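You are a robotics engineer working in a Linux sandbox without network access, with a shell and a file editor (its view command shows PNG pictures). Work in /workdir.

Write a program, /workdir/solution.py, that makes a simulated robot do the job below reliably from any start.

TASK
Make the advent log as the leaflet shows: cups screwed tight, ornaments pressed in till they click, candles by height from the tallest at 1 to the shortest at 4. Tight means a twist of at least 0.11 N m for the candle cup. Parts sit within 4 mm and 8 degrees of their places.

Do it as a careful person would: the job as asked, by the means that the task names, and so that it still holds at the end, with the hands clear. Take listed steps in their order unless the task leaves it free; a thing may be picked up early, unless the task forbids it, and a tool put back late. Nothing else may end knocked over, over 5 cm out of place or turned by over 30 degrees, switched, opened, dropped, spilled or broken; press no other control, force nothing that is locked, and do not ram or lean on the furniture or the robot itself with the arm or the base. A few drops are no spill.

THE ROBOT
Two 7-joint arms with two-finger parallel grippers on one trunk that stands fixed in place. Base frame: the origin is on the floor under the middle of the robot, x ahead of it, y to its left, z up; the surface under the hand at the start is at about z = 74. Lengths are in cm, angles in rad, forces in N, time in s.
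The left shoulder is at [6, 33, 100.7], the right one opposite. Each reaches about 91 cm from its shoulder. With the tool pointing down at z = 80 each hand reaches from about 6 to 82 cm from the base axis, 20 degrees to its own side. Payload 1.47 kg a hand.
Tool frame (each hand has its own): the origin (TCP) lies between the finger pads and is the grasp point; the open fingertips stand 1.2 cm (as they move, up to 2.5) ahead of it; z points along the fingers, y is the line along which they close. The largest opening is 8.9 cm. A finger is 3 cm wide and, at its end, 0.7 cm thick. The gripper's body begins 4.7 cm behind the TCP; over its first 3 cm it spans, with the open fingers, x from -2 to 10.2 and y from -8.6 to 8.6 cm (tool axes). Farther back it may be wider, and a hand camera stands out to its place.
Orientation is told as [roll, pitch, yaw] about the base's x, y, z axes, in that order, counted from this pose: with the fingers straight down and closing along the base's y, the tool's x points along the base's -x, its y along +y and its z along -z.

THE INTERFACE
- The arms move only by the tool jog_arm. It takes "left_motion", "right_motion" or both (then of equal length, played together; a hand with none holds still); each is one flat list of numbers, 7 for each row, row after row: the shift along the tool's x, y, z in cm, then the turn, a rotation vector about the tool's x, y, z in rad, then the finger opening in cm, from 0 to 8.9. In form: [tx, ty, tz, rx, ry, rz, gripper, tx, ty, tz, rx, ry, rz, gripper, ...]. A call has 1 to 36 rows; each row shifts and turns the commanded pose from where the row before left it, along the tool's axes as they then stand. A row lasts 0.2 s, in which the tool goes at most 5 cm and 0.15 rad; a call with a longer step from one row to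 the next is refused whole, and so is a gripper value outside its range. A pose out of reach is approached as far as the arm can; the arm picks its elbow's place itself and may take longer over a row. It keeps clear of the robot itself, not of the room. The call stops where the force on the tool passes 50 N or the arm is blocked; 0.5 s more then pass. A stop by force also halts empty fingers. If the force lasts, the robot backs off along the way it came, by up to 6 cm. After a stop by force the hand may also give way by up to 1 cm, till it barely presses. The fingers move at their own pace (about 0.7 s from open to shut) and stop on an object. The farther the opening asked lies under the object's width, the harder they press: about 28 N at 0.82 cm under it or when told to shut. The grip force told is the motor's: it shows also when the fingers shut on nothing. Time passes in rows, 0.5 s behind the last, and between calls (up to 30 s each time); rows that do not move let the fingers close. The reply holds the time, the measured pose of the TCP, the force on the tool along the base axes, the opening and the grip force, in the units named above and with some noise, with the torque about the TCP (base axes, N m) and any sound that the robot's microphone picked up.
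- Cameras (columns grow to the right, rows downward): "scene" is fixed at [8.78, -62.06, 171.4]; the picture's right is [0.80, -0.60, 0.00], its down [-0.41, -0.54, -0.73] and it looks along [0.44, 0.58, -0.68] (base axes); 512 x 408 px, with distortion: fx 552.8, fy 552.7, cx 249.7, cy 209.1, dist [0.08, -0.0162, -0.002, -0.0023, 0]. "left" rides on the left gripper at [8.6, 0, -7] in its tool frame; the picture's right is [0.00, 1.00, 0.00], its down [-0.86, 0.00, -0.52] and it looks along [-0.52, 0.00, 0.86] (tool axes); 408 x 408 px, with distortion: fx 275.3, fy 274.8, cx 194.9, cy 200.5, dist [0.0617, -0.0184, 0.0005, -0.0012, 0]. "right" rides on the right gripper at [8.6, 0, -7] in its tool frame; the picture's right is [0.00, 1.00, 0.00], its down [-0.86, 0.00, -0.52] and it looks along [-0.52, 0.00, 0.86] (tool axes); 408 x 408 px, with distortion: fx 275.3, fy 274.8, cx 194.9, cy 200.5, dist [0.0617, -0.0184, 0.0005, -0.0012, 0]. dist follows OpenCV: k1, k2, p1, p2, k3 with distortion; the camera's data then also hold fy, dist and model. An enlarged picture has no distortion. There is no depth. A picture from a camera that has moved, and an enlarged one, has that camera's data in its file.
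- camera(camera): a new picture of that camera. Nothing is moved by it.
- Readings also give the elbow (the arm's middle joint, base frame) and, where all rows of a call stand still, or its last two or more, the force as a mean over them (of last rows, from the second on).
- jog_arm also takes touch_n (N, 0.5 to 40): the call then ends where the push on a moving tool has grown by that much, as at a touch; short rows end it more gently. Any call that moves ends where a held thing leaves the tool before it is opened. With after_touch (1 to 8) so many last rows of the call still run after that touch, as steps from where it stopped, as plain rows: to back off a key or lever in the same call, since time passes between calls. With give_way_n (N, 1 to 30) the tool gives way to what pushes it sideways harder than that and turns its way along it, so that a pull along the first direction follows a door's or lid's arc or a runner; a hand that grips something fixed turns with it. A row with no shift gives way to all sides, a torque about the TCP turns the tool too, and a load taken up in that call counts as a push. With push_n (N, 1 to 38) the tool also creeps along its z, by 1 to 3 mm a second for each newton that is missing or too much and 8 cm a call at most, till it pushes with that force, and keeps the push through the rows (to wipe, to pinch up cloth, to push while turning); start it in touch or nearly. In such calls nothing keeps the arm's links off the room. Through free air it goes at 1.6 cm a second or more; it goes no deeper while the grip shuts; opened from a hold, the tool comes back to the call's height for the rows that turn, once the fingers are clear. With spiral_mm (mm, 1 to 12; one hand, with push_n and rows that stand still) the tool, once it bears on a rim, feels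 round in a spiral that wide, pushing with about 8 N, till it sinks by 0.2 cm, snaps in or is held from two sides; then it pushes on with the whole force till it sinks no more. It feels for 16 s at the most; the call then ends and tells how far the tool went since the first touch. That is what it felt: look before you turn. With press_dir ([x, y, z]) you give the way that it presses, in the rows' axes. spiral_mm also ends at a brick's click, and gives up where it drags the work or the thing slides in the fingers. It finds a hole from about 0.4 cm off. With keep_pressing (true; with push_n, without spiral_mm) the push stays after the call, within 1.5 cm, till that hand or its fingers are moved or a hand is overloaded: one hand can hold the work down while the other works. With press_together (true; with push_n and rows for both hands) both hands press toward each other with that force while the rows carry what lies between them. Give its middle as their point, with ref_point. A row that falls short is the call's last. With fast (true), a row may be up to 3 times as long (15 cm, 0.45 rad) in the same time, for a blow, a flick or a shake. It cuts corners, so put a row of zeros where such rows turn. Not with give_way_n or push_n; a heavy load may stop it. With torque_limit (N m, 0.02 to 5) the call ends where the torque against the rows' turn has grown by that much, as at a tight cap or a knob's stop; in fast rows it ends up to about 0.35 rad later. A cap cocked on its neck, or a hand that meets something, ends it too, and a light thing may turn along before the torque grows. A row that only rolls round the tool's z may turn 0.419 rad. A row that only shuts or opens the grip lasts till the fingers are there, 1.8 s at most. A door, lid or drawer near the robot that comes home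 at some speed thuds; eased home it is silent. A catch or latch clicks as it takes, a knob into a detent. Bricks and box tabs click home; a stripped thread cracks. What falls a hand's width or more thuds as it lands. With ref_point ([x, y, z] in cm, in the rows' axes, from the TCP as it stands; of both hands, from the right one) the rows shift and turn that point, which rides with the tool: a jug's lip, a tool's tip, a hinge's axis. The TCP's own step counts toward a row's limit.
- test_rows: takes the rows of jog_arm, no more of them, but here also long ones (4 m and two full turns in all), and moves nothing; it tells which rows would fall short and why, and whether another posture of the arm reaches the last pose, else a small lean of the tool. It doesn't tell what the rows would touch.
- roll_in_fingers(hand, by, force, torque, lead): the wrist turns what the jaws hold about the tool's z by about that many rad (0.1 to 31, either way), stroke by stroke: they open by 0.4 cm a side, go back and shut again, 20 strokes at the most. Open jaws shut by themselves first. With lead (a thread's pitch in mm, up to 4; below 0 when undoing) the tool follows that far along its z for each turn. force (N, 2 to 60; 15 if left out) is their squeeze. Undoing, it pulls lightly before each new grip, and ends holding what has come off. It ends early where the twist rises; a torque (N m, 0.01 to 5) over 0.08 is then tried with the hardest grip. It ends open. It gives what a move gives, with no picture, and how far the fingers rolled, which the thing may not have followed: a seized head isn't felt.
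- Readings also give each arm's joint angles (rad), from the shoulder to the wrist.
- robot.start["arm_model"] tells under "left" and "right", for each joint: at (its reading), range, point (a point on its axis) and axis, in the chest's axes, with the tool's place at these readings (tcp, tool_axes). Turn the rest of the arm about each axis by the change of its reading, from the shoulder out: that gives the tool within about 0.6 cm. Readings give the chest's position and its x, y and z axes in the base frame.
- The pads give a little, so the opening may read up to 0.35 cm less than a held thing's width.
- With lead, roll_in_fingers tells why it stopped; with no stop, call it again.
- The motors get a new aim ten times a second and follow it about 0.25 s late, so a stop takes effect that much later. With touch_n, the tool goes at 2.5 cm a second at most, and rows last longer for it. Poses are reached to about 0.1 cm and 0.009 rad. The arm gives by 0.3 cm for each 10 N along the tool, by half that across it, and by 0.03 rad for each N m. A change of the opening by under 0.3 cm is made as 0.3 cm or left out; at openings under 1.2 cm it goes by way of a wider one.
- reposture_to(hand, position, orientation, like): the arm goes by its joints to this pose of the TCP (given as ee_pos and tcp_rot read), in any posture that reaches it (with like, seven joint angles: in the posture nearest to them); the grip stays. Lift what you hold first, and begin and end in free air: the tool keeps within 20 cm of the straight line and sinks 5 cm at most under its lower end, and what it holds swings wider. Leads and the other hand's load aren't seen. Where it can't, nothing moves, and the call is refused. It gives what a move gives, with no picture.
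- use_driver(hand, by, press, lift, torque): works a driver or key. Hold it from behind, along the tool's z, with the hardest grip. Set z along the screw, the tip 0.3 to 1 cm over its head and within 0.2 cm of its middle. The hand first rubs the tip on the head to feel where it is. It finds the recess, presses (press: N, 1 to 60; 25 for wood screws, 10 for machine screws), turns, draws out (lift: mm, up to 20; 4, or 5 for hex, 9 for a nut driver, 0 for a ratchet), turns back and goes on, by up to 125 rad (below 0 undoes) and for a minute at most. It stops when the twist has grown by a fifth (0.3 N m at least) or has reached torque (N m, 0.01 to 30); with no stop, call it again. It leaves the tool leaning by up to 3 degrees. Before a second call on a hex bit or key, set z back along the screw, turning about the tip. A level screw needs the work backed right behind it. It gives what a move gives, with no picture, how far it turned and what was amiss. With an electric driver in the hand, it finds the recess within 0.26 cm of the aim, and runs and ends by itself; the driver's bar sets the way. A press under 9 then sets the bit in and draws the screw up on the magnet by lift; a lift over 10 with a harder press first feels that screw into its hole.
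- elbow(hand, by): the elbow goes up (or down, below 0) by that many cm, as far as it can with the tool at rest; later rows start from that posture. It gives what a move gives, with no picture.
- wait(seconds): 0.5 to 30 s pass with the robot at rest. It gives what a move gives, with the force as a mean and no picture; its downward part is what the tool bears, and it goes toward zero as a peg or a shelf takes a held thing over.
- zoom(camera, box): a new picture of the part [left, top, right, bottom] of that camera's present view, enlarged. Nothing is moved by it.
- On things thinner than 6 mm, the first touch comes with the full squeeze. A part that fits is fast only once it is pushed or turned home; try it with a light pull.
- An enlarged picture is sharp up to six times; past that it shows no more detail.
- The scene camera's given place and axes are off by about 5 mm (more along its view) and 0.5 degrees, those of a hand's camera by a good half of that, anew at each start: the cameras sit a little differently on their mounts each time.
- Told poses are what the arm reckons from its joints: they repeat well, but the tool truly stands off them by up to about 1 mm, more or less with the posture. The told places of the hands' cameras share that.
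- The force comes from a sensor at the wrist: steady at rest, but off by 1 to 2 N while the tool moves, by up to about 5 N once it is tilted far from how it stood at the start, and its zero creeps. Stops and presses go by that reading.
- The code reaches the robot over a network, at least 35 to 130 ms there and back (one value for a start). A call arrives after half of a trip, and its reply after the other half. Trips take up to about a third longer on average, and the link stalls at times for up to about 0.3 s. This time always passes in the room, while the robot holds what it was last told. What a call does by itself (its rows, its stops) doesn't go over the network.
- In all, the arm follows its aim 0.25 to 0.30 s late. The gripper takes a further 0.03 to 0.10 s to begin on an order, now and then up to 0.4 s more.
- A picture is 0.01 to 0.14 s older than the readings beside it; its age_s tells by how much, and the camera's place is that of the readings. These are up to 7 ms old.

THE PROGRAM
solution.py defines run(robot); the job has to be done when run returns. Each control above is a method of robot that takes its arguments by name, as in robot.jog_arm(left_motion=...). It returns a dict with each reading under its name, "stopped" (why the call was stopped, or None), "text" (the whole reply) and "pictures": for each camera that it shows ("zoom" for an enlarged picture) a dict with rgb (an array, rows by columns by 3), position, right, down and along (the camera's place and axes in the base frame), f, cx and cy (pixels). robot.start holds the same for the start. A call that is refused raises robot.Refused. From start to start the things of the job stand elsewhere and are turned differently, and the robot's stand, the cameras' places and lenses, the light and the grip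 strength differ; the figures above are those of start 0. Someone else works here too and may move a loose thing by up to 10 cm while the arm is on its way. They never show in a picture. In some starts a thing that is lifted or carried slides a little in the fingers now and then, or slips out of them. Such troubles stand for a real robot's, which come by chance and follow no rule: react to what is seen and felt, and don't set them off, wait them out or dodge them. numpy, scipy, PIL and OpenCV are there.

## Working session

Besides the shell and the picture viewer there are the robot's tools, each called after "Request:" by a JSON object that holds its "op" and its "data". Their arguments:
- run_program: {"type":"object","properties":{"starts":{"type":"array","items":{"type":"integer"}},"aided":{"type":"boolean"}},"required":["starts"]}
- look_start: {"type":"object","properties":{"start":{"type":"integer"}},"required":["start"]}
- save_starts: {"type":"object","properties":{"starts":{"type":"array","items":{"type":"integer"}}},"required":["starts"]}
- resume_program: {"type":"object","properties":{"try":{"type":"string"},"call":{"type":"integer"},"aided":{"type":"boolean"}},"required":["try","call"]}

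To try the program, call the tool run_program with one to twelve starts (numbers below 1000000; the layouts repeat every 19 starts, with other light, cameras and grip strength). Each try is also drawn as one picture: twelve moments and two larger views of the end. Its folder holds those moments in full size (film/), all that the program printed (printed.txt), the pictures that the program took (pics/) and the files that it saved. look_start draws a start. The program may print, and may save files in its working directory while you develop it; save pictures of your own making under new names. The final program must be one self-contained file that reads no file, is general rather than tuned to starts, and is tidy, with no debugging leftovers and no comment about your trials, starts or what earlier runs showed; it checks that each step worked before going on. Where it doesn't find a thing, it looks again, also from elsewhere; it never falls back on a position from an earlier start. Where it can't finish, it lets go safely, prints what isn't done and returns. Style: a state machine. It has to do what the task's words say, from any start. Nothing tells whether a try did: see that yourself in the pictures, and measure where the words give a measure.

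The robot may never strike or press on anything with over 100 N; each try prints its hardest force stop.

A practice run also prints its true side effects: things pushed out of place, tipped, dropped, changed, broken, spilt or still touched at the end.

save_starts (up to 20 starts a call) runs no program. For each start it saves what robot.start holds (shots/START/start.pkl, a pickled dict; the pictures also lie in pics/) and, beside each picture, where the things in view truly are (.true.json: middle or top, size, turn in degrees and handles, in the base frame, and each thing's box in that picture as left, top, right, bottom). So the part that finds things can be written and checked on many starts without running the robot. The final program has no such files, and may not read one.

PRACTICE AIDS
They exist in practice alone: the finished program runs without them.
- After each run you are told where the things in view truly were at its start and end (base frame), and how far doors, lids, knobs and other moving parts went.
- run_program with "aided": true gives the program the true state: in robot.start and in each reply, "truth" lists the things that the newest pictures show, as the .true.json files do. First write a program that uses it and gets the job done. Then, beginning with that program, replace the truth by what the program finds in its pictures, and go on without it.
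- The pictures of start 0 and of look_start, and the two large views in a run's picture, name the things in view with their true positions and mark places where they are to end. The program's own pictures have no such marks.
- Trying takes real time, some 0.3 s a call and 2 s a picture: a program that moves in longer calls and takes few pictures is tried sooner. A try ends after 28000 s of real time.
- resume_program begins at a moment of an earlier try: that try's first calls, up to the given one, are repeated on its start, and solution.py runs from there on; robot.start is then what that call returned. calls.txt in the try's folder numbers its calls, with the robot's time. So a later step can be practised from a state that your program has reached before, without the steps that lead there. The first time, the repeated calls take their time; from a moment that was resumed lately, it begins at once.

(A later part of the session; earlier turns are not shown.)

```bash
cd /workdir; cat src/i_job.py; cat dbg.py
```

```text
# ---------------------------------------------------------------- the job

TIGHT = 0.135
HARDEST_PUSH = 38.0
MOST_TROUBLES, MOST_ROUNDS = 16, 90


class Job:
    """The state machine. Each state is a method that does one step, checks it and gives the next state."""

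    def __init__(self, robot):
        self.refused = robot.Refused
        self.bench = Bench(robot)
        self.scene = self.bench.scene
        self.troubles = self.rounds = self.surveys = 0
        self.misses = 0         # how often the part in hand has failed to go in
        self.arm = None         # the arm at work
        self.slot = None        # the slot being fastened
        self.stuck = []         # parts that cannot be taken where they lie
        self.transfer = None    # the move under way
        self.tool = None        # where the tool goes next
        self.way_out = None     # while the fingers are among things: where they are free again
        self.taken_at = None    # where the tool took the part that it holds
        self.held = None        # that part's pose in the tool's frame

    def run(self):
        state = self.survey
        while state:
            try:
                state = state()
            except (Trouble, self.refused) as trouble:
                print(f'{state.__name__}: {trouble}')
                self.troubles += 1
                state = self.recover if self.troubles < MOST_TROUBLES else self.give_up

    # ---- finding out what to do

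    def survey(self):
        bench, scene = self.bench, self.scene
        aims = np.array(SURVEY_AIMS) + SURVEY_SHIFTS[self.surveys % len(SURVEY_SHIFTS)]
        self.surveys += 1
        wholes, views = bench.look_round(*aims[0])
        close = bench.locate_log(views)
        scene.boards, scene.leaflet = find_furniture(wholes, scene.log)
        require(scene.leaflet, 'the leaflet is not to be seen')
        placed = [slot for slot in scene.slots if slot.part]
        scene.parts = [slot.part for slot in placed]
        for slot in placed:
            if not (slot.fast or bench.confirm(slot.part, close)):
                scene.parts.remove(slot.part)
                slot.part = None
        scene.parts += find_parts(views + close, scene, scene.missing, scene.parts)
        for aim in aims[1:]:
            if scene.missing:
                views += bench.look_round(*aim)[1]
                scene.parts += find_parts(views + close, scene, scene.missing, scene.parts)
        for part in scene.loose_parts:
            scene.take_in(part)
        return self.choose

    def choose(self):
        scene = self.scene
        slots = [slot for slot in scene.slots if not slot.done]
        if not slots:
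            return self.inspect
        self.rounds += 1
        if self.rounds > MOST_ROUNDS:
            return self.give_up
        slots = [slot for slot in slots if slot.kind.family == slots[0].kind.family]
        for self.slot in slots:
            if self.slot.part:
                return self.screw if self.slot.kind is CUP else self.press
        parts = [part for part in scene.loose_parts if any(part.kind is slot.kind for slot in slots)]
        require(parts, f'no {slots[0].kind.name} is to be seen')
        for part in parts:
            if part.tilt > 0.1 and not part.views:
                self.bench.examine(part)
        parts.sort(key=lambda part: (part.tilt < 0.1, part.kind.length))
        planners = [Planner(scene, self.bench.rooms(part), part) for part in parts]
        for level, planner in itertools.product(range(4), planners):
            self.transfer = planner.best(level)
            if self.transfer:
                return self.approach
        self.stuck = parts
        return self.nudge

    # ---- moving a part

    def approach(self):
        part, pick, take = self.transfer.part, self.transfer.pick, self.transfer.take
        self.go(pick.arm, pick.before(take), pick.opening[take])
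        pose = self.look_again(part, f'the {part.kind.name} is not where it was')
        shift = (pose(UP * part.kind.body) - part.middle) * [1, 1, 0]
        self.tool, part.pose = pick.tool(take).shifted(shift), pose
        return self.grasp if np.linalg.norm(shift) < 0.5 else self.choose

    def grasp(self):
        arm, part, holds = self.arm, self.transfer.part, self.transfer.pick.holds
        self.reach_in(self.tool)
        arm.grip(0)
        require(abs(arm.width - holds.width[self.transfer.take[0]]) < 0.45, f'the {part.kind.name} was not caught well')
        self.taken_at, self.held, self.misses = arm.pose, arm.pose.inverse() @ part.frame, 0
        self.scene.parts.remove(part)
        self.way_out = None
        came_free = arm.shift(UP * lift_of(part.kind), step=0.5, touch_n=12)
        require(arm.holding, f'the {part.kind.name} has slipped out')
        require(came_free, f'the {part.kind.name} did not come free')
        return self.carry

    def carry(self):
        transfer = self.transfer
        self.bench.travel(self.arm, transfer.place.above(transfer.put), part_balls(transfer.part.kind, self.held))
        require(self.arm.holding, f'the {transfer.part.kind.name} has slipped out')
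        self.tool = transfer.place.tool(transfer.put)
        return self.align if transfer.goal.pose.axis[2] > 0.99 else self.lower

    def align(self):
        """Measures how the part sits in the fingers, and aims it at its goal."""
        arm, goal, kind = self.arm, self.transfer.goal, self.transfer.part.kind
        on_log = self.scene.log.inverse() @ goal.pose
        pose = self.bench.measure_held(arm, Part(kind, arm.pose @ self.held))
        self.held, goal.pose = arm.pose.inverse() @ pose, self.scene.log @ on_log if goal.depth else goal.pose
        twist = np.cross(pose.axis, UP)
        if kind is STAR and goal.slot:
            twist += UP * ((yaw_of(goal.pose) - yaw_of(pose) + np.pi / 2) % np.pi - np.pi / 2)
        self.tool = arm.pose.turned(twist, pose.p).shifted(goal.pose.p - pose.p)
        require(line_posture(arm, self.bench.room(arm), arm.q, self.tool, padded_hand(arm.width)) is not None,
                f'the {kind.name} sits too badly in the fingers')
        return self.lower

    def lower(self):
        """Sets the part down. Where it meets the rim of its hole, stud or cup, it is tried a little to each side."""
        arm, goal, kind, clicks = self.arm, self.transfer.goal, self.transfer.part.kind, self.arm.clicks
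        sides = (0.2 + 0.12 * self.misses) * turn(np.outer(SPINS[2 * self.misses % 4::4], UP))[:, :, 0]
        for side in [np.zeros(3), *sides]:
            tool = self.tool.shifted(side)
            arm.move(tool.shifted(UP * (goal.depth + 0.5)), step=1.0)
            down = self.ease_in(tool) if goal.depth else self.set_down(tool)
            require(arm.holding, f'the {kind.name} has slipped out')
            if down:
                if goal.slot:
                    goal.slot.fast = arm.clicks > clicks
                return self.release
            arm.shift(UP * (tool.p[2] + goal.depth + 0.5 - arm.aim.p[2]), step=0.5)
        self.misses += 1
        require(self.misses < 3, f'the {kind.name} does not go down')
        arm.shift(UP * (lift_of(kind) - goal.depth - 0.5), step=1.0)
        return self.align if goal.depth else self.lower

    def release(self):
        arm, transfer, part = self.arm, self.transfer, self.transfer.part
        part.pose, part.views = self.scene.resting(part.kind, arm.pose @ self.held, transfer.goal.depth), []
        if transfer.goal.slot and transfer.goal.slot.fast:
            part.pose = part.pose.shifted(UP * (part.kind.loose - PEG_LENGTH))
            transfer.goal.slot.part = part
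        self.scene.parts.append(part)
        self.way_out = way_back(arm, self.bench.room(arm), transfer.place.opening[transfer.put])
        self.let_go(transfer.place.opening[transfer.put])
        if part.tilt < 0.1:
            part.pose = self.look_again(part, f'the {part.kind.name} did not stay where it was put')
            self.scene.take_in(part)
        self.transfer = None
        return self.choose

    def nudge(self):
        """Pushes a part that cannot be taken to where there is more room."""
        nudge = next(filter(None, (best_nudge(self.bench.rooms(part), part) for part in self.stuck)), None)
        require(nudge, f'no way to take the {self.stuck[0].kind.name}')
        self.go(nudge.arm, nudge.q, 0)
        self.reach_in(nudge.tool)
        self.arm.shift(nudge.stroke, step=0.3, touch_n=5)
        self.arm.shift(-0.1 * nudge.stroke)
        self.way_out = self.arm.aim.shifted(UP * ABOVE)
        self.let_go(0)
        self.troubles += 1
        return self.survey

    # ---- fastening

    def screw(self):
        """Turns the cup down its stud in long strokes, and tightens it with a short one."""
        cup, opening = self.slot.part, 4.0
        point = self.scene.seat(self.slot).p + UP * (CUP_RIM - 1.3)
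        options = [(strain[run].mean() - len(run) / 6, arm, poses[run[0]], q[run[0]], 0.1 * (len(run) - 1))
                   for arm, room in self.bench.rooms(cup).items()
                   for poses, q, strain in from_above(arm, room, point, opening, (0, 5, 10, 15, 20))
                   if len(run := longest_run(np.isfinite(strain))) > 8]
        require(options, f'no room to turn {self.slot.name}')
        _, arm, first, q, stroke = min(options, key=lambda option: option[0])
        first = first.shifted(self.come_over(arm, q, opening))
        self.reach_in(first)
        turned, seated = 0.0, False
        while not self.slot.fast:
            require(turned < 1.6 * 2 * np.pi * THREAD_LENGTH / THREAD_LEAD, f'{self.slot.name} does not get tight')
            arm.move(first)
            slack = arm.torque[2]
            arm.grip(0)
            require(abs(arm.width - 2.9) < 0.3, f'{self.slot.name} was not caught well')
            seated = seated or not arm.twist(stroke, lead=THREAD_LEAD, torque_limit=0.06)
            if seated and clockwise(first, arm.pose) < stroke - 0.6:
                missing = TIGHT + 0.02 - np.clip(slack - arm.torque[2], 0, 0.1)
                seated = not arm.twist(0.6, step=0.04, torque_limit=float(missing))
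                arm.rest(3)
                self.slot.fast = slack - arm.torque[2] > TIGHT
            turned += max(clockwise(first, arm.pose), 0.5)
            arm.grip(opening)
            if not self.slot.fast:
                arm.twist(-clockwise(first, arm.aim))
        cup.pose = self.scene.seat(self.slot)
        self.way_out = arm.aim.shifted(-ABOVE * arm.aim.axis)
        self.let_go(opening)
        return self.choose

    def press(self):
        """Pushes on the ornament with shut fingers till it clicks, holding them plumb against the arm's give."""
        part = self.slot.part
        top = self.scene.seat(self.slot).p + UP * part.kind.length
        options = [(strain[k] + 0.3 * np.abs(q[k] - arm.q).max() + (arm is not self.arm), arm, poses[k], q[k])
                   for arm, room in self.bench.rooms(part).items()
                   for poses, q, strain in from_above(arm, room, top, 0, (0, 4, 8, 13, 17))
                   for k in np.flatnonzero(np.isfinite(strain))]
        require(options, f'no room to press the {self.slot.name}')
        _, arm, pose, q = min(options, key=lambda option: option[0])
        self.come_over(arm, q, 0)
        self.way_out = pose.shifted(-ABOVE * pose.axis)
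        arm.move(pose.shifted(UP * (PEG_LENGTH - part.kind.loose + 0.8)))
        slack, clicks, drift = arm.force, arm.clicks, np.zeros(3)
        arm.move(pose.shifted(-0.2 * UP), step=0.15, touch_n=3)
        for _ in range(18):
            off, push = pose.p - arm.pose.p, (arm.force - slack)[2]
            if arm.clicks > clicks or push > HARDEST_PUSH or np.linalg.norm(off) > 0.8:
                break
            drift += 0.4 * off * [1, 1, 0]
            if not arm.shift(drift + 0.6 * off * [1, 1, 0] - 0.25 * UP):
                break
        self.slot.full_pushes += push > 0.8 * HARDEST_PUSH and abs(off[2]) < 0.2
        self.slot.fast = arm.clicks > clicks or self.slot.full_pushes > 1
        arm.move(pose.shifted(UP * 0.3), step=0.5)
        self.let_go(0)
        require(self.slot.fast, f'the {self.slot.name} did not click')
        part.pose = part.pose.shifted(UP * (top[2] - part.kind.length - part.pose.p[2]))
        return self.choose

    # ---- the end, and what to do when a step fails

    def inspect(self):
        """A last look at the log from four sides."""
        bench, scene = self.bench, self.scene
        views = bench.look_at_log(scene.log.p + UP * 5)
        log, sightings = fit_log(views, scene.log, 0.6)
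        require(sightings >= 3, 'the log is not where it was')
        scene.move_log(log)
        for slot in scene.slots:
            pose = bench.confirm(slot.part, views)
            require(slot.fast or pose and scene.fits(slot, pose), f'the {slot.name} is not in its place')
        for arm in bench.arms:
            bench.park(arm)
        return self.finish

    def recover(self):
        """Puts back what is held and draws the hand away, for a new look at everything."""
        arm = self.arm
        if self.held and arm.holding:
            pick, take = self.transfer.pick, self.transfer.take
            arm.shift(UP * lift_of(pick.kind), touch_n=12)
            try:
                self.bench.travel(arm, pick.above(take), part_balls(pick.kind, self.held))
                arm.move(self.taken_at.shifted(UP * 1.8), step=0.5, touch_n=4)
                self.ease_in(self.taken_at)
            except Trouble as trouble:
                print(f'recover: {trouble}')
                arm.shift(UP * (TABLE + 2 - arm.aim.p[2]), step=0.4, touch_n=4)
            self.way_out = way_back(arm, self.bench.room(arm), arm.width + 0.8)
        if self.way_out:
            self.let_go(arm.width + 0.8 if arm.holding else arm.opening)
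        if self.transfer:
            self.bench.shunned += [self.transfer.pick.tool(self.transfer.take),
                                   self.transfer.place.tool(self.transfer.put)]
        self.held = self.transfer = None
        return self.survey

    def give_up(self):
        try:
            self.recover()
            for arm in self.bench.arms:
                self.bench.park(arm)
        except (Trouble, self.refused) as trouble:
            print(f'give_up: {trouble}')
        return self.finish

    def finish(self):
        left = [slot.name for slot in self.scene.slots if not slot.done]
        print('Not done: ' + ', '.join(left) if left else 'The advent log is made.')
        return None

    # ---- what several states do alike

    def go(self, arm, q, opening):
        self.arm = arm
        self.bench.free(arm)
        arm.grip(opening)
        self.bench.travel(arm, q)

    def come_over(self, arm, q, opening):
        """Goes to the part that is to be fastened; gives how far off its seat it is seen."""
        otherwise = f'the {self.slot.name} is not in its place'
        self.go(arm, q, opening)
        off = (self.look_again(self.slot.part, otherwise).p - self.scene.seat(self.slot).p) * [1, 1, 0]
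        require(np.linalg.norm(off) < 0.85, otherwise)
        return off

    def look_again(self, part, otherwise):
        pose = self.bench.confirm(part, [self.bench.close_up(self.arm, part.middle, part.kind.length + 5)])
        require(pose, otherwise)
        return pose

    def reach_in(self, tool):
        arm, self.way_out = self.arm, self.arm.aim
        untouched = arm.move(tool, step=0.5, touch_n=6)
        require(np.linalg.norm(arm.pose.p - tool.p) < 0.35, 'the fingers did not get to their place')
        if not untouched:
            arm.shift(-0.15 * tool.axis)

    def set_down(self, tool):
        self.arm.move(tool.shifted(-0.4 * UP), step=0.15, touch_n=3)
        return self.arm.pose.p[2] - tool.p[2] < 1.5

    def ease_in(self, tool):
        """Lowers what is held to that pose, giving way sideways, and pushes the harder the farther it has sunk."""
        arm, clicks = self.arm, self.arm.clicks
        arm.rest(3)
        slack = arm.force
        arm.move(tool, step=0.15, touch_n=2.5)
        touched = arm.pose.p[2]
        for _ in range(25):
            load, sunk = arm.force - slack, touched - arm.pose.p[2]
            if arm.pose.p[2] - tool.p[2] < 0.06 or load[2] > min(7.5 + 10 * sunk, 12) or arm.clicks > clicks:
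                break
            if not arm.shift(0.04 * load * [1, 1, 0] - 0.12 * UP):
                break
        down = arm.pose.p[2] - tool.p[2] < 0.25 or arm.clicks > clicks
        if (arm.force - slack)[2] > 2:
            arm.move(arm.pose)
        return down

    def let_go(self, opening):
        way_out, self.way_out, self.held = self.way_out, None, None
        self.arm.grip(opening)
        require(self.arm.move(way_out, step=1.0), 'the hand did not get clear')


def clockwise(first, pose):
    """How far the tool has turned from its first pose, seen from above."""
    return (yaw_of(first) - yaw_of(pose) + 0.3) % (2 * np.pi) - 0.3


def run(robot):
    Job(robot).run()


# ======================= DEV ONLY =======================
import time as _time, pickle as _pk, traceback as _tb
np.set_printoptions(precision=2, suppress=True, linewidth=200)
_LOG = open('dbg.txt', 'w')
def D(*a):
    print(*a, file=_LOG); _LOG.flush()
_S = {'t': 0, 'truth': {}, 'n': 0, 'calls': 0, 'job': None}
_TN = {'cup': 'candle cup', 'cone': 'frosted cone', 'toadstool': 'wooden toadstool', 'star': 'star pick'}
def _err(kind, pose):
    T = [t for t in _S.get('last') or [] if t['name'] == _TN.get(kind.name, kind.name)]
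    c = pose(UP * kind.length / 2)
    if not T: return 'c %s tilt %.1f' % (c, np.degrees(angle_between(pose.axis, UP)))
    t = min(T, key=lambda t: np.linalg.norm(c - t['centre']))
    return 'c %s err %s tilt %.1f true %s' % (c, c - t['centre'], np.degrees(angle_between(pose.axis, UP)), t.get('tilt'))
def _draw(tag, views, kind, poses):
    ims = []
    for v in views:
        im = np.ascontiguousarray(v.rgb[..., ::-1])
        for pose, col in zip(poses, ((255, 128, 0), (0, 255, 0))):
            if pose is None: continue
            for _, P, _ in outline(v, visible_pieces(kind, pose, None)):
                for u in v.project(P): cv2.circle(im, (int(np.clip(u[0], -99, 999) * 16), int(np.clip(u[1], -99, 999) * 16)), 20, col, -1, cv2.LINE_AA, 4)
        ims.append(cv2.resize(im, (360, 360), interpolation=cv2.INTER_AREA))
    _S['n'] += 1
    sc = _S['job'].scene
    _pk.dump(dict(kind=kind.name, poses=[q and (q.p, q.R) for q in poses], truth=_S.get('last'), scene=_pack(sc), views=[_pv(v) for v in views], tools=[(a.pose.p, a.pose.R) for a in _S['job'].bench.arms]), open('d%03d.pkl' % _S['n'], 'wb'))
    cv2.imwrite('d%03d_%s_%s.jpg' % (_S['n'], tag, kind.name.replace(' ', '')), np.hstack(ims))
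    return _S['n']
def _pv(v): return (v.call, v.camera.white, v.camera.mount.p, v.camera.mount.R, v.robot_balls.astype(np.float32), dict(position=v.told.p, right=v.told.R[:, 0], down=v.told.R[:, 1], along=v.told.R[:, 2], f=v.f, cx=v.centre[0], cy=v.centre[1], rgb=cv2.imencode('.png', v.rgb)[1]))
def _pack(sc): return ((sc.log.p, sc.log.R), [(b.p, b.R) for b in sc.boards], (sc.leaflet.p, sc.leaflet.R), [(p.kind.name, p.pose.p, p.pose.R) for p in sc.parts])
_vinit = View.__init__
def _vi(self, *a): _vinit(self, *a); self.call = _S['calls']
View.__init__ = _vi
class _Spy:
    def __init__(s, robot): s.r = robot; s.start = robot.start; s.Refused = robot.Refused
    def __getattr__(s, name):
        def call(**k):
            try: r = getattr(s.r, name)(**k); _S['calls'] += 1
            except s.Refused as e:
                D('  REFUSED', name, k.get('hand'), np.array(k.get('like', [])), str(e)[:150]); raise
            if r.get('truth'): _S['last'] = r['truth']
            if name != 'zoom':
                _S['t'] = r['time']; h = k.get('hand') or ('left' if 'left_motion' in k else 'right')
                o = {a: b for a, b in k.items() if a not in ('left_motion', 'right_motion', 'hand', 'like', 'position', 'orientation', 'press_dir', 'ref_point')}
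                ex = [l for l in r['text'].split('\n') if l.startswith('heard') or 'went since' in l]
                D('      #%d %.0f %s %s' % (_S['calls'], r['time'], name[:3], h[0]), o or '', r[h + '_ee_pos'], np.degrees(r[h + '_tcp_rot']).round(), 'F', r[h + '_wrist_force'], 'Tz', r[h + '_ft_torque'][2], 'w', r[h + '_width'], ('q', np.array(r[h + '_joint angles'])) if name[:3] == 'rep' else '', (r['stopped'] or '').split(';')[0].replace('the force on the tool changed by as much as was asked', 'TOUCH').replace('the torque grew by the amount asked', 'TORQUE').replace(' hand)', ')'), ex or '')
            return r
        return call
def _wrap_state(name):
    f = getattr(Job, name)
    @functools.wraps(f)
    def g(self):
        D('%s t=%.0f cpu=%.0f' % (name.upper(), _S['t'], _time.process_time()))
        try: nxt = f(self)
        except Exception as e:
            D('  !!', name, repr(e))
            if not isinstance(e, (Trouble, self.refused)): D(_tb.format_exc())
            raise
        sc = self.scene
        if name == 'survey':
            D('  log', sc.log.p, np.degrees(yaw_of(sc.log)).round(1), 'boards', len(sc.boards), 'leaflet', sc.leaflet.p, 'parts', len(sc.parts), [(a.camera.mount.p, rotvec_of(a.camera.mount.R) * 57) for a in self.bench.arms])
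            for p in sc.parts: D('   ', p.kind.name, p.middle, round(np.degrees(p.tilt)))
        if name in ('survey', 'choose'):
            _pk.dump(_pack(sc), open('scene_%04d.pkl' % _S['t'], 'wb'))
        if name == 'choose' and nxt and nxt.__name__ == 'approach':
            b = self.transfer; H = b.pick.holds; gl = b.goal; p = b.part
            D('  PLAN', p.kind.name, p.middle.round(), round(np.degrees(p.tilt)), b.pick.arm.hand, '->', 'SLOT' if gl.slot else 'hole' if gl.depth else 'up' if gl.pose.axis[2] > .9 else 'lie', gl.pose.p.round(1), 'lean', round(np.degrees(H.lean[b.take[0]])), 'w', H.width[b.take[0]], 'hold', H.p[b.take[0], 0], 'cost %.1f = %.1f %.1f %.1f' % (b.cost, H.cost[b.take], b.pick.cost[b.take], b.place.cost[b.put]))
        if STOP(self, name, nxt): return None
        return nxt
    setattr(Job, name, g)
for _n in ('survey', 'choose', 'approach', 'grasp', 'carry', 'align', 'lower', 'release', 'screw', 'press', 'nudge', 'inspect', 'recover', 'give_up', 'finish'):
    if hasattr(Job, _n): _wrap_state(_n)
_confirm, _examine, _fit_held, _fit_log, _find_parts = Bench.confirm, Bench.examine, fit_held, fit_log, find_parts
def _c(self, part, views):
    pose = _confirm(self, part, views)
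    n = _draw('confirm', views, part.kind, [part.pose, pose])
    D('  confirm d%d' % n, part.kind.name, *(('moved', pose.p - part.pose.p, _err(part.kind, pose), support(views, part.kind, pose, self.scene)) if pose else ('NONE', support(views, part.kind, part.pose, self.scene))))
    return pose
def _e(self, part):
    old = part.pose
    _examine(self, part)
    D('  examine d%d' % _draw('examine', part.views, part.kind, [old, part.pose]), part.kind.name, _err(part.kind, part.pose), support(part.views, part.kind, part.pose, self.scene))
def fit_held(kind, pose, views, tool):
    seen, new = _fit_held(kind, pose, views, tool)
    D('  inhand d%d' % _draw('inhand', views, kind, [pose, new]), kind.name, 'foot moved', new.p - pose.p, 'axis', np.degrees(new.axis[:2]), 'yaw %.1f' % np.degrees(yaw_of(new) - yaw_of(pose)), _err(kind, new), seen)
    return seen, new
def fit_log(views, log, *a, **k):
    new, n = _fit_log(views, log, *a, **k)
    D('  log n', n, 'moved', new.p - log.p, '%.2f' % np.degrees(yaw_of(new) - yaw_of(log)))
    return new, n
_look = Bench.look_round
def _l(self, *a):
    w, q = _look(self, *a); _S['wholes'] = w; return w, q
Bench.look_round = _l
def find_parts(views, scene, wanted, known=()):
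    _pk.dump(dict(scene=_pack(scene), views=[_pv(v) for v in views], wholes=[_pv(v) for v in _S['wholes']], wanted=[k.name for k in wanted]), open('survey_%04d.pkl' % _S['t'], 'wb'))
    return _find_parts(views, scene, wanted, known)
Bench.confirm, Bench.examine = _c, _e
def STOP(job, name, nxt): return job.troubles >= 6
def run(robot):
    _S['job'] = Job(_Spy(robot)); _S['job'].run()
    print('t %.0f cpu %.0f' % (_S['t'], _time.process_time()))
```

Request:
{"op": "run_program", "data": {"starts": [221,222,223,224,225,226,227], "aided": true}}

```text
start 221: the program ran to its end; ended at 1105 s after 839 calls; force stops 0; side effects: none; picture: runs/020_start221/film.png
truly, at the start (base frame, cm): log slice middle [63.0, -1.6, 76.6], turned -88.0 degrees; tallest candle middle [66.4, 22.0, 80.6], turned 89.0 degrees; tall candle middle [66.3, 16.0, 79.4], turned 89.0 degrees; short candle middle [71.2, 31.1, 77.7], turned 159.0 degrees; shortest candle middle [59.9, 22.1, 76.9], turned 89.0 degrees; candle cup middle [55.0, 24.8, 77.0], turned -54.0 degrees; candle cup middle [51.2, 14.1, 77.0], turned 44.0 degrees; candle cup middle [70.5, -17.2, 77.0], turned 8.0 degrees; candle cup middle [72.1, -35.6, 75.4], turned -9.0 degrees; frosted cone middle [54.3, -20.0, 77.2], turned -90.0 degrees; frosted cone middle [64.7, -38.4, 75.4], turned -82.0 degrees; wooden toadstool middle [60.8, -20.0, 76.8], turned -90.0 degrees; wooden toadstool middle [54.3, -32.0, 76.8], turned -90.0 degrees; star pick middle [66.5, -15.5, 75.7], turned 55.0 degrees; pick board middle [60.8, -26.0, 74.8], turned -90.0 degrees; candle board middle [59.9, 22.1, 74.8], turned -91.0 degrees
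truly, at the end (base frame, cm): log slice middle [62.9, -1.6, 76.6], turned -87.0 degrees; tallest candle middle [66.4, 22.0, 80.6], turned 89.0 degrees; tall candle middle [66.3, 16.0, 79.4], turned 89.0 degrees; short candle middle [71.2, 31.1, 77.7], turned 159.0 degrees; shortest candle middle [59.9, 22.1, 76.9], turned 89.0 degrees; candle cup middle [58.0, 2.9, 79.9], turned -66.0 degrees; candle cup middle [67.4, 3.3, 79.9], turned 50.0 degrees; candle cup middle [67.8, -6.1, 79.9], turned 31.0 degrees; candle cup middle [58.4, -6.5, 79.9], turned 34.0 degrees; frosted cone middle [70.7, -1.3, 80.2], turned -33.0 degrees; wooden toadstool middle [63.3, -9.4, 79.8], turned -80.0 degrees; star pick middle [64.9, -14.7, 74.7], turned 107.0 degrees; pick board middle [60.8, -26.0, 74.8], turned -90.0 degrees; advent log leaflet middle [87.7, 0.3, 87.3], turned -90.0 degrees; candle board middle [59.9, 22.1, 74.8], turned -91.0 degrees
nudge: no way to take the star
nudge: no way to take the star
nudge: no way to take the star
nudge: no way to take the star
t 1105 cpu 82

start 222: the program ran to its end; ended at 1293 s after 951 calls; force stops 0; side effects: none; picture: runs/020_start222/film.png
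truly, at the start (base frame, cm): log slice middle [64.8, 3.8, 76.6], turned -92.0 degrees; tallest candle middle [72.3, 27.0, 80.6], turned 90.0 degrees; short candle middle [76.3, 37.0, 77.7], turned 147.0 degrees; shortest candle middle [65.8, 27.0, 76.9], turned 90.0 degrees; candle cup middle [62.9, 39.9, 75.4], turned 2.0 degrees; candle cup middle [53.9, 19.0, 75.9], turned 113.0 degrees; candle cup middle [67.9, -22.3, 77.0], turned 122.0 degrees; candle cup middle [72.8, -27.4, 77.0], turned 94.0 degrees; frosted cone middle [59.0, -16.4, 77.2], turned -86.0 degrees; frosted cone middle [66.4, -27.9, 77.2], turned -86.0 degrees; wooden toadstool middle [50.4, -24.2, 75.8], turned -167.0 degrees; wooden toadstool middle [59.9, -28.4, 76.8], turned -86.0 degrees; star pick middle [83.1, -25.6, 74.7], turned -61.0 degrees; pick board middle [65.9, -21.9, 74.8], turned -86.0 degrees
truly, at the end (base frame, cm): log slice middle [64.8, 3.8, 76.6], turned -93.0 degrees; tallest candle middle [69.8, 8.3, 86.0], turned 82.0 degrees; tall candle middle [69.3, -1.1, 84.7], turned 68.0 degrees; short candle middle [59.9, -0.6, 83.5], turned 118.0 degrees; shortest candle middle [60.4, 8.8, 82.2], turned 68.0 degrees; candle cup middle [69.8, 8.3, 79.9], turned -73.0 degrees; candle cup middle [60.4, 8.8, 79.9], turned 176.0 degrees; candle cup middle [69.3, -1.1, 79.9], turned 142.0 degrees; candle cup middle [59.9, -0.6, 79.9], turned 116.0 degrees; frosted cone middle [57.0, 4.3, 80.2], turned -68.0 degrees; frosted cone middle [72.6, 3.4, 80.2], turned -96.0 degrees; wooden toadstool middle [64.4, -4.0, 79.8], turned 116.0 degrees; wooden toadstool middle [65.3, 11.6, 79.8], turned -18.0 degrees; star pick middle [64.8, 3.8, 82.9], turned -92.0 degrees; candle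 board middle [65.8, 27.0, 74.8], turned -90.0 degrees; pick board middle [65.9, -21.9, 74.8], turned -86.0 degrees
choose: the star is not where it was
The advent log is made.
t 1293 cpu 83

start 223: the program ran to its end; ended at 1189 s after 838 calls; force stops 0; side effects: none; picture: runs/020_start223/film.png
truly, at the start (base frame, cm): log slice middle [61.6, 8.6, 76.6], turned -89.0 degrees; tallest candle middle [66.3, 31.9, 80.6], turned 92.0 degrees; tall candle middle [66.5, 25.9, 79.4], turned 92.0 degrees; short candle middle [66.0, 37.9, 78.1], turned 92.0 degrees; shortest candle middle [59.8, 31.7, 76.9], turned 92.0 degrees; candle cup middle [53.2, 34.6, 77.0], turned 161.0 degrees; candle cup middle [46.0, 27.3, 75.4], turned 90.0 degrees; candle cup middle [70.3, -7.0, 77.0], turned 86.0 degrees; candle cup middle [75.1, -21.0, 75.4], turned 93.0 degrees; frosted cone middle [48.8, -8.0, 75.4], turned -140.0 degrees; frosted cone middle [60.9, -21.0, 77.2], turned -89.0 degrees; wooden toadstool middle [60.7, -9.0, 76.8], turned -89.0 degrees; wooden toadstool middle [49.8, -25.6, 75.7], turned -144.0 degrees; star pick middle [67.3, -14.9, 79.9], turned -89.0 degrees; candle board middle [59.8, 31.7, 74.8], turned -88.0 degrees; pick board middle [60.8, -15.0, 74.8], turned -89.0 degrees
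truly, at the end (base frame, cm): log slice middle [61.6, 8.6, 76.6], turned -89.0 degrees; tallest candle middle [66.2, 13.3, 86.0], turned 80.0 degrees; tall candle middle [66.4, 3.9, 84.7], turned 77.0 degrees; short candle middle [57.0, 3.8, 83.5], turned 54.0 degrees; shortest candle middle [56.8, 13.1, 82.2], turned 70.0 degrees; candle cup middle [66.2, 13.3, 79.9], turned 156.0 degrees; candle cup middle [66.4, 3.9, 79.9], turned -25.0 degrees; candle cup middle [57.0, 3.8, 79.9], turned 104.0 degrees; candle cup middle [56.8, 13.2, 79.9], turned 121.0 degrees; frosted cone middle [69.4, 8.7, 80.2], turned -137.0 degrees; frosted cone middle [53.8, 8.4, 80.2], turned -58.0 degrees; wooden toadstool middle [61.7, 0.8, 79.8], turned -77.0 degrees; wooden toadstool middle [61.4, 16.4, 79.8], turned 91.0 degrees; star pick middle [61.6, 8.6, 82.9], turned -87.0 degrees; candle board middle [59.8, 31.7, 74.8], turned -88.0 degrees; pick board middle [60.8, -15.0, 74.8], turned -89.0 degrees
The advent log is made.
t 1189 cpu 79

start 224: the program ran to its end; ended at 1219 s after 836 calls; force stops 0; side effects: none; picture: runs/020_start224/film.png
truly, at the start (base frame, cm): log slice middle [61.2, -1.2, 76.6], turned -98.0 degrees; tallest candle middle [67.3, 22.0, 80.6], turned 90.0 degrees; tall candle middle [67.3, 16.0, 79.4], turned 90.0 degrees; short candle middle [72.3, 32.3, 77.7], turned -72.0 degrees; shortest candle middle [60.8, 22.0, 76.9], turned 90.0 degrees; candle cup middle [57.7, 30.9, 77.0], turned -120.0 degrees; candle cup middle [51.7, 18.2, 77.0], turned 110.0 degrees; candle cup middle [69.7, -18.8, 77.0], turned 166.0 degrees; candle cup middle [74.2, -32.2, 75.4], turned -90.0 degrees; frosted cone middle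 [53.8, -19.9, 77.2], turned -89.0 degrees; frosted cone middle [61.9, -37.0, 75.4], turned -13.0 degrees; wooden toadstool middle [60.3, -19.8, 76.8], turned -89.0 degrees; wooden toadstool middle [53.9, -31.9, 76.8], turned -89.0 degrees; star pick middle [73.4, -21.2, 74.7], turned -16.0 degrees; candle board middle [60.8, 22.0, 74.8], turned -90.0 degrees; pick board middle [60.4, -25.8, 74.8], turned -89.0 degrees
truly, at the end (base frame, cm): log slice middle [61.1, -1.3, 76.6], turned -98.0 degrees; tallest candle middle [66.4, 2.7, 86.0], turned 78.0 degrees; tall candle middle [65.1, -6.6, 84.7], turned 74.0 degrees; short candle middle [55.7, -5.3, 83.5], turned -112.0 degrees; shortest candle middle [57.1, 4.1, 82.2], turned 64.0 degrees; candle cup middle [57.1, 4.1, 79.9], turned -140.0 degrees; candle cup middle [55.8, -5.2, 79.9], turned 106.0 degrees; candle cup middle [65.1, -6.6, 79.9], turned -174.0 degrees; candle cup middle [66.4, 2.7, 79.9], turned -80.0 degrees; frosted cone middle [53.4, -0.1, 80.2], turned -76.0 degrees; frosted cone middle [68.8, -2.4, 80.2], turned -108.0 degrees; wooden toadstool middle [62.2, 6.5, 79.8], turned -67.0 degrees; wooden toadstool middle [60.0, -9.0, 79.8], turned -67.0 degrees; star pick middle [61.1, -1.3, 82.9], turned -101.0 degrees; pick board middle [60.3, -25.8, 74.8], turned -89.0 degrees; candle board middle [60.8, 22.0, 74.8], turned -90.0 degrees
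The advent log is made.
t 1219 cpu 79

start 225: the program ran to its end; ended at 1310 s after 981 calls; force stops 0; side effects: none; picture: runs/020_start225/film.png
truly, at the start (base frame, cm): log slice middle [59.8, -7.0, 76.6], turned -90.0 degrees; tallest candle middle [67.6, 20.3, 80.6], turned 78.0 degrees; tall candle middle [66.3, 14.4, 79.4], turned 78.0 degrees; short candle middle [68.8, 26.1, 78.1], turned 78.0 degrees; shortest candle middle [61.2, 21.6, 76.9], turned 78.0 degrees; candle cup middle [56.9, 24.9, 77.0], turned 39.0 degrees; candle cup middle [53.5, 10.6, 75.4], turned 175.0 degrees; candle cup middle [69.1, -20.1, 75.9], turned 131.0 degrees; candle cup middle [66.9, -34.8, 77.0], turned 89.0 degrees; frosted cone middle [47.5, -29.7, 75.5], turned 147.0 degrees; frosted cone middle [60.8, -37.0, 77.2], turned -90.0 degrees; wooden toadstool middle [60.8, -25.0, 76.8], turned -90.0 degrees; wooden toadstool middle [54.3, -37.0, 76.8], turned -90.0 degrees; star pick middle [51.4, -20.0, 74.7], turned -67.0 degrees; pick board middle [60.8, -31.0, 74.8], turned -90.0 degrees; candle board middle [61.2, 21.6, 74.8], turned -102.0 degrees
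truly, at the end (base frame, cm): log slice middle [59.8, -6.9, 76.6], turned -90.0 degrees; tallest candle middle [64.5, -2.2, 86.0], turned 63.0 degrees; tall candle middle [64.5, -11.6, 84.7], turned 56.0 degrees; short candle middle [55.1, -11.6, 83.5], turned 31.0 degrees; shortest candle middle [55.1, -2.2, 82.2], turned 47.0 degrees; candle cup middle [55.1, -2.2, 79.9], turned 19.0 degrees; candle cup middle [64.5, -11.6, 79.9], turned -75.0 degrees; candle cup middle [55.1, -11.6, 79.9], turned 103.0 degrees; candle cup middle [64.5, -2.2, 79.9], turned 128.0 degrees; frosted cone middle [52.0, -6.9, 80.2], turned 119.0 degrees; frosted cone middle [67.6, -6.9, 80.2], turned -66.0 degrees; wooden toadstool middle [59.8, -14.7, 79.8], turned -77.0 degrees; wooden toadstool middle [59.8, 0.9, 79.8], turned -53.0 degrees; star pick middle [59.8, -6.9, 82.9], turned 89.0 degrees; pick board middle [60.8, -31.0, 74.8], turned -90.0 degrees; candle board middle [61.2, 21.6, 74.8], turned -102.0 degrees
approach: the cup is not where it was
align: no free way for the right arm
The advent log is made.
t 1310 cpu 110

start 226: the program ran to its end; ended at 1625 s after 1086 calls; force stops 0; side effects: none; picture: runs/020_start226/film.png
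truly, at the start (base frame, cm): log slice middle [68.7, 3.2, 76.6], turned -88.0 degrees; tallest candle middle [73.5, 27.7, 80.6], turned 93.0 degrees; tall candle middle [73.8, 21.7, 79.4], turned 93.0 degrees; short candle middle [73.2, 33.7, 78.1], turned 93.0 degrees; shortest candle middle [67.0, 27.4, 76.9], turned 93.0 degrees; candle cup middle [61.6, 34.3, 77.0], turned -61.0 degrees; candle cup middle [61.3, 23.2, 77.0], turned 173.0 degrees; candle cup middle [80.4, -16.4, 75.4], turned -77.0 degrees; candle cup middle [68.0, -22.1, 77.0], turned 100.0 degrees; frosted cone middle [65.8, -27.0, 77.2], turned -90.0 degrees; wooden toadstool middle [61.0, -32.4, 75.7], turned -18.0 degrees; star pick middle [72.3, -21.0, 79.9], turned -90.0 degrees; two-hook tree half middle [70.3, -74.9, 85.0], turned -90.0 degrees; tree board middle [74.3, -75.5, 74.8], turned -90.0 degrees; candle board middle [67.0, 27.4, 74.8], turned -87.0 degrees
truly, at the end (base frame, cm): log slice middle [68.7, 3.2, 76.6], turned -88.0 degrees; tallest candle middle [73.2, 8.1, 86.0], turned 69.0 degrees; tall candle middle [73.6, -1.3, 84.7], turned 64.0 degrees; short candle middle [64.2, -1.7, 83.5], turned 52.0 degrees; shortest candle middle [63.8, 7.7, 82.2], turned 72.0 degrees; candle cup middle [73.2, 8.1, 79.9], turned -93.0 degrees; candle cup middle [64.2, -1.7, 79.9], turned 163.0 degrees; candle cup middle [73.6, -1.3, 79.9], turned -113.0 degrees; candle cup middle [63.8, 7.7, 79.9], turned 132.0 degrees; frosted cone middle [60.9, 2.9, 80.2], turned -88.0 degrees; frosted cone middle [76.5, 3.5, 80.2], turned -129.0 degrees; wooden toadstool middle [68.4, 11.0, 79.8], turned -27.0 degrees; wooden toadstool middle [69.0, -4.6, 79.8], turned -147.0 degrees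; star pick middle [68.7, 3.2, 82.9], turned -85.0 degrees; candle board middle [67.0, 27.4, 74.8], turned -87.0 degrees; pick board middle [65.8, -21.1, 74.8], turned -90.0 degrees
The advent log is made.
t 1625 cpu 93

start 227: the program ran to its end; ended at 1644 s after 1162 calls; force stops 0; side effects: none; picture: runs/020_start227/film.png
truly, at the start (base frame, cm): log slice middle [57.0, 0.3, 76.6], turned -89.0 degrees; tallest candle middle [68.4, 24.5, 80.6], turned 100.0 degrees; tall candle middle [69.5, 18.6, 79.4], turned 100.0 degrees; short candle middle [67.3, 30.5, 78.1], turned 100.0 degrees; shortest candle middle [62.0, 23.4, 76.9], turned 100.0 degrees; candle cup middle [54.2, 29.7, 77.0], turned -138.0 degrees; candle cup middle [56.7, 16.3, 77.0], turned 100.0 degrees; candle cup middle [62.9, -26.5, 77.0], turned 52.0 degrees; candle cup middle [68.6, -39.0, 75.4], turned 5.0 degrees; frosted cone middle [54.3, -20.0, 77.2], turned -90.0 degrees; frosted cone middle [72.4, -10.3, 75.4], turned 122.0 degrees; wooden toadstool middle [60.8, -20.0, 76.8], turned -90.0 degrees; wooden toadstool middle [74.0, -25.0, 76.3], turned 26.0 degrees; star pick middle [67.3, -26.0, 79.9], turned -90.0 degrees; pick board middle [60.8, -26.0, 74.8], turned -90.0 degrees
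truly, at the end (base frame, cm): log slice middle [56.9, 0.2, 76.6], turned -89.0 degrees; tallest candle middle [68.4, 24.5, 80.6], turned 100.0 degrees; tall candle middle [69.5, 18.6, 79.4], turned 100.0 degrees; short candle middle [67.3, 30.5, 78.1], turned 100.0 degrees; shortest candle middle [62.0, 23.4, 76.9], turned 100.0 degrees; candle cup middle [52.1, 4.9, 79.9], turned -157.0 degrees; candle cup middle [61.6, -4.4, 79.9], turned 96.0 degrees; candle cup middle [52.2, -4.5, 79.9], turned 90.0 degrees; candle cup middle [61.5, 5.0, 79.9], turned 162.0 degrees; frosted cone middle [49.1, 0.1, 80.2], turned -63.0 degrees; frosted cone middle [64.7, 0.3, 80.2], turned 143.0 degrees; wooden toadstool middle [56.9, -7.6, 79.8], turned -73.0 degrees; wooden toadstool middle [58.9, 2.9, 80.8], turned 126.0 degrees; star pick middle [67.3, -26.0, 79.9], turned -90.0 degrees; candle board middle [62.0, 23.4, 74.8], turned -80.0 degrees; advent log leaflet middle [88.2, -0.8, 87.3], turned -90.0 degrees
align: no free way for the left arm
align: no free way for the left arm
approach: the toadstool is not where it was
align: the toadstool sits too badly in the fingers
release: the toadstool did not stay where it was put
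t 1644 cpu 134
```

View /workdir/runs/020_start221/film.png

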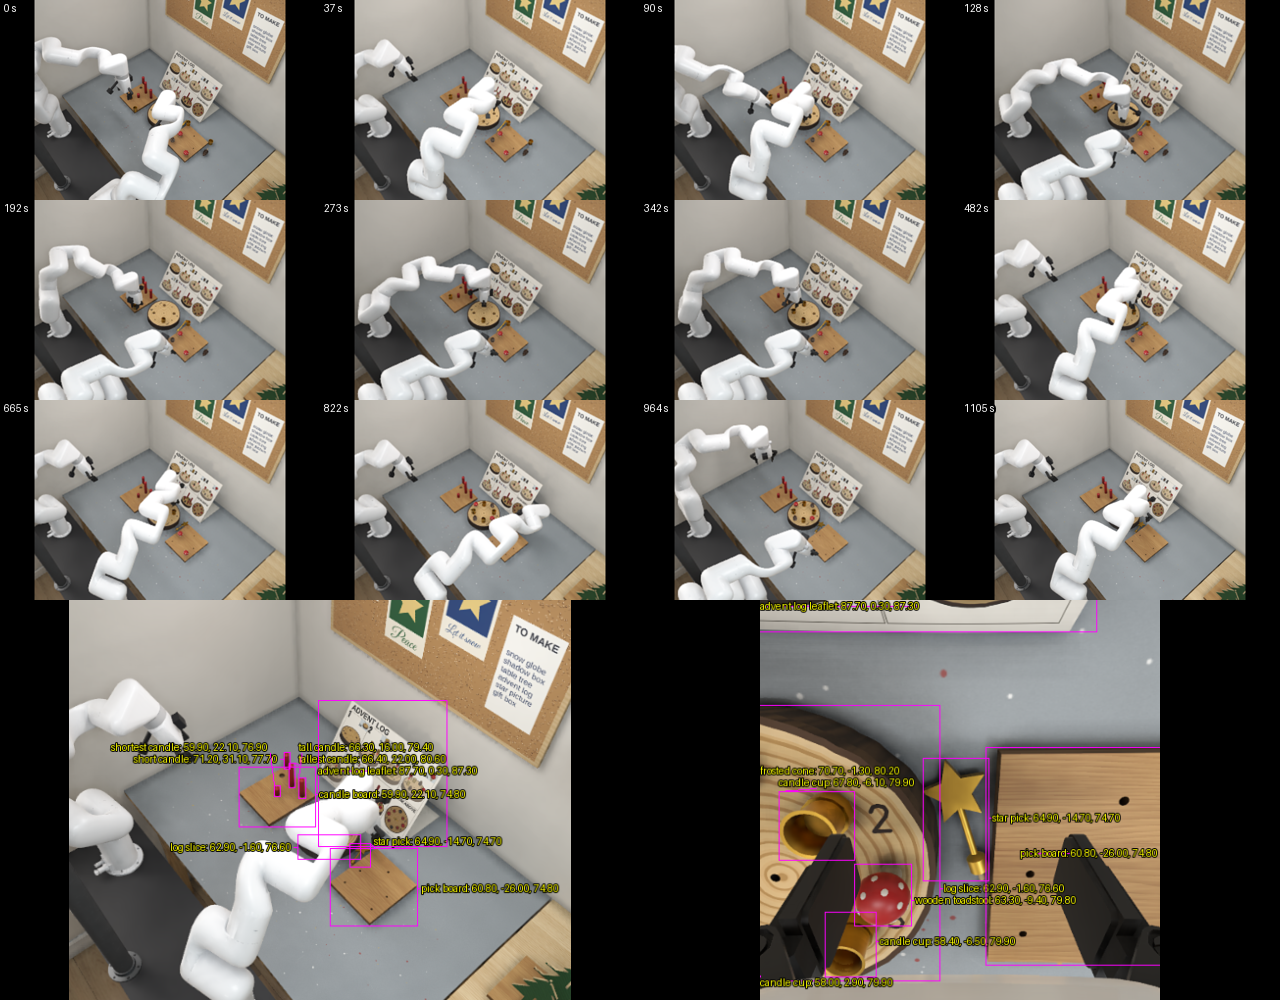

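```bash
cd /workdir; grep -v '^      #' runs/020_start221/dbg.txt | grep -E 'PLAN|!!|NUDGE|star|SURVEY' | cut -c1-220
```

```text
SURVEY t=0 cpu=1
    star [ 69.22 -15.16  76.37] 77
  PLAN cup [ 72. -36.  75.] 0 right -> SLOT [58.5 -6.5 78.8] lean 0 w 2.9 hold [0.  0.  3.3] cost 0.5 = 0.5 0.0 -0.0
  PLAN cup [51. 14. 77.] 0 left -> SLOT [67.5  3.2 78.8] lean 0 w 2.9 hold [0.  0.  3.3] cost 0.5 = 0.5 0.0 0.0
  PLAN cup [55. 25. 77.] 0 left -> SLOT [58.   2.8 78.8] lean 0 w 2.9 hold [0.  0.  3.3] cost 0.5 = 0.5 0.0 0.0
  PLAN cup [ 70. -17.  77.] 0 right -> SLOT [67.8 -6.2 78.8] lean 7 w 2.9 hold [-0.62 -0.    3.38] cost 1.4 = 1.3 0.1 0.0
  PLAN cone [ 64. -38.  75.] 106 right -> SLOT [55.1 -2.  77.9] lean 45 w 2.88 hold [1.63 0.   3.7 ] cost 10.8 = 3.1 5.7 1.7
  PLAN cone [ 54. -20.  77.] 0 right -> SLOT [70.7 -1.3 77.9] lean 7 w 2.88 hold [0.2  0.   4.14] cost 2.0 = 1.2 0.7 0.0
  PLAN toadstool [ 61. -20.  78.] 0 right -> SLOT [63.3 -9.4 77.9] lean 0 w 3.28 hold [0.   0.   4.19] cost 0.6 = 0.6 0.0 0.0
  PLAN toadstool [ 54. -32.  78.] 0 right -> SLOT [62.6  6.1 77.9] lean 0 w 3.28 hold [0.   0.   4.19] cost 0.6 = 0.6 0.0 0.0
  examine d35 star c [ 66.59 -15.32  75.11] err [ 0.09 -0.02  0.01] tilt 85.9 true 86 [18.63 22.87]
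NUDGE t=817 cpu=49
SURVEY t=832 cpu=51
    star [ 70.31 -15.04  74.6 ] 94
  examine d36 star c [ 67.35 -15.22  74.64] err [-0.05 -0.02 -0.06] tilt 92.4 true 93 [31.5  41.81]
NUDGE t=888 cpu=56
SURVEY t=902 cpu=57
    star [ 67.67 -13.88  74.6 ] 93
  examine d37 star c [ 64.84 -14.71  74.67] err [-0.06 -0.01 -0.03] tilt 92.6 true 93 [23.81 28.1 ]
NUDGE t=956 cpu=63
  !! nudge Trouble('no way to take the star')
SURVEY t=956 cpu=63
    star [ 67.65 -13.85  74.56] 93
  examine d38 star c [ 64.83 -14.73  74.68] err [-0.07 -0.03 -0.02] tilt 92.8 true 93 [23.67 28.14]
NUDGE t=1006 cpu=69
  !! nudge Trouble('no way to take the star')
SURVEY t=1006 cpu=69
    star [ 67.65 -13.88  74.59] 93
  examine d39 star c [ 64.81 -14.72  74.64] err [-0.09 -0.02 -0.06] tilt 92.3 true 93 [23.64 28.2 ]
NUDGE t=1056 cpu=76
  !! nudge Trouble('no way to take the star')
SURVEY t=1056 cpu=76
    star [ 67.67 -13.86  74.55] 94
  examine d40 star c [ 64.8  -14.74  74.66] err [-0.1  -0.04 -0.04] tilt 92.5 true 93 [23.64 28.12]
NUDGE t=1105 cpu=82
  !! nudge Trouble('no way to take the star')
```

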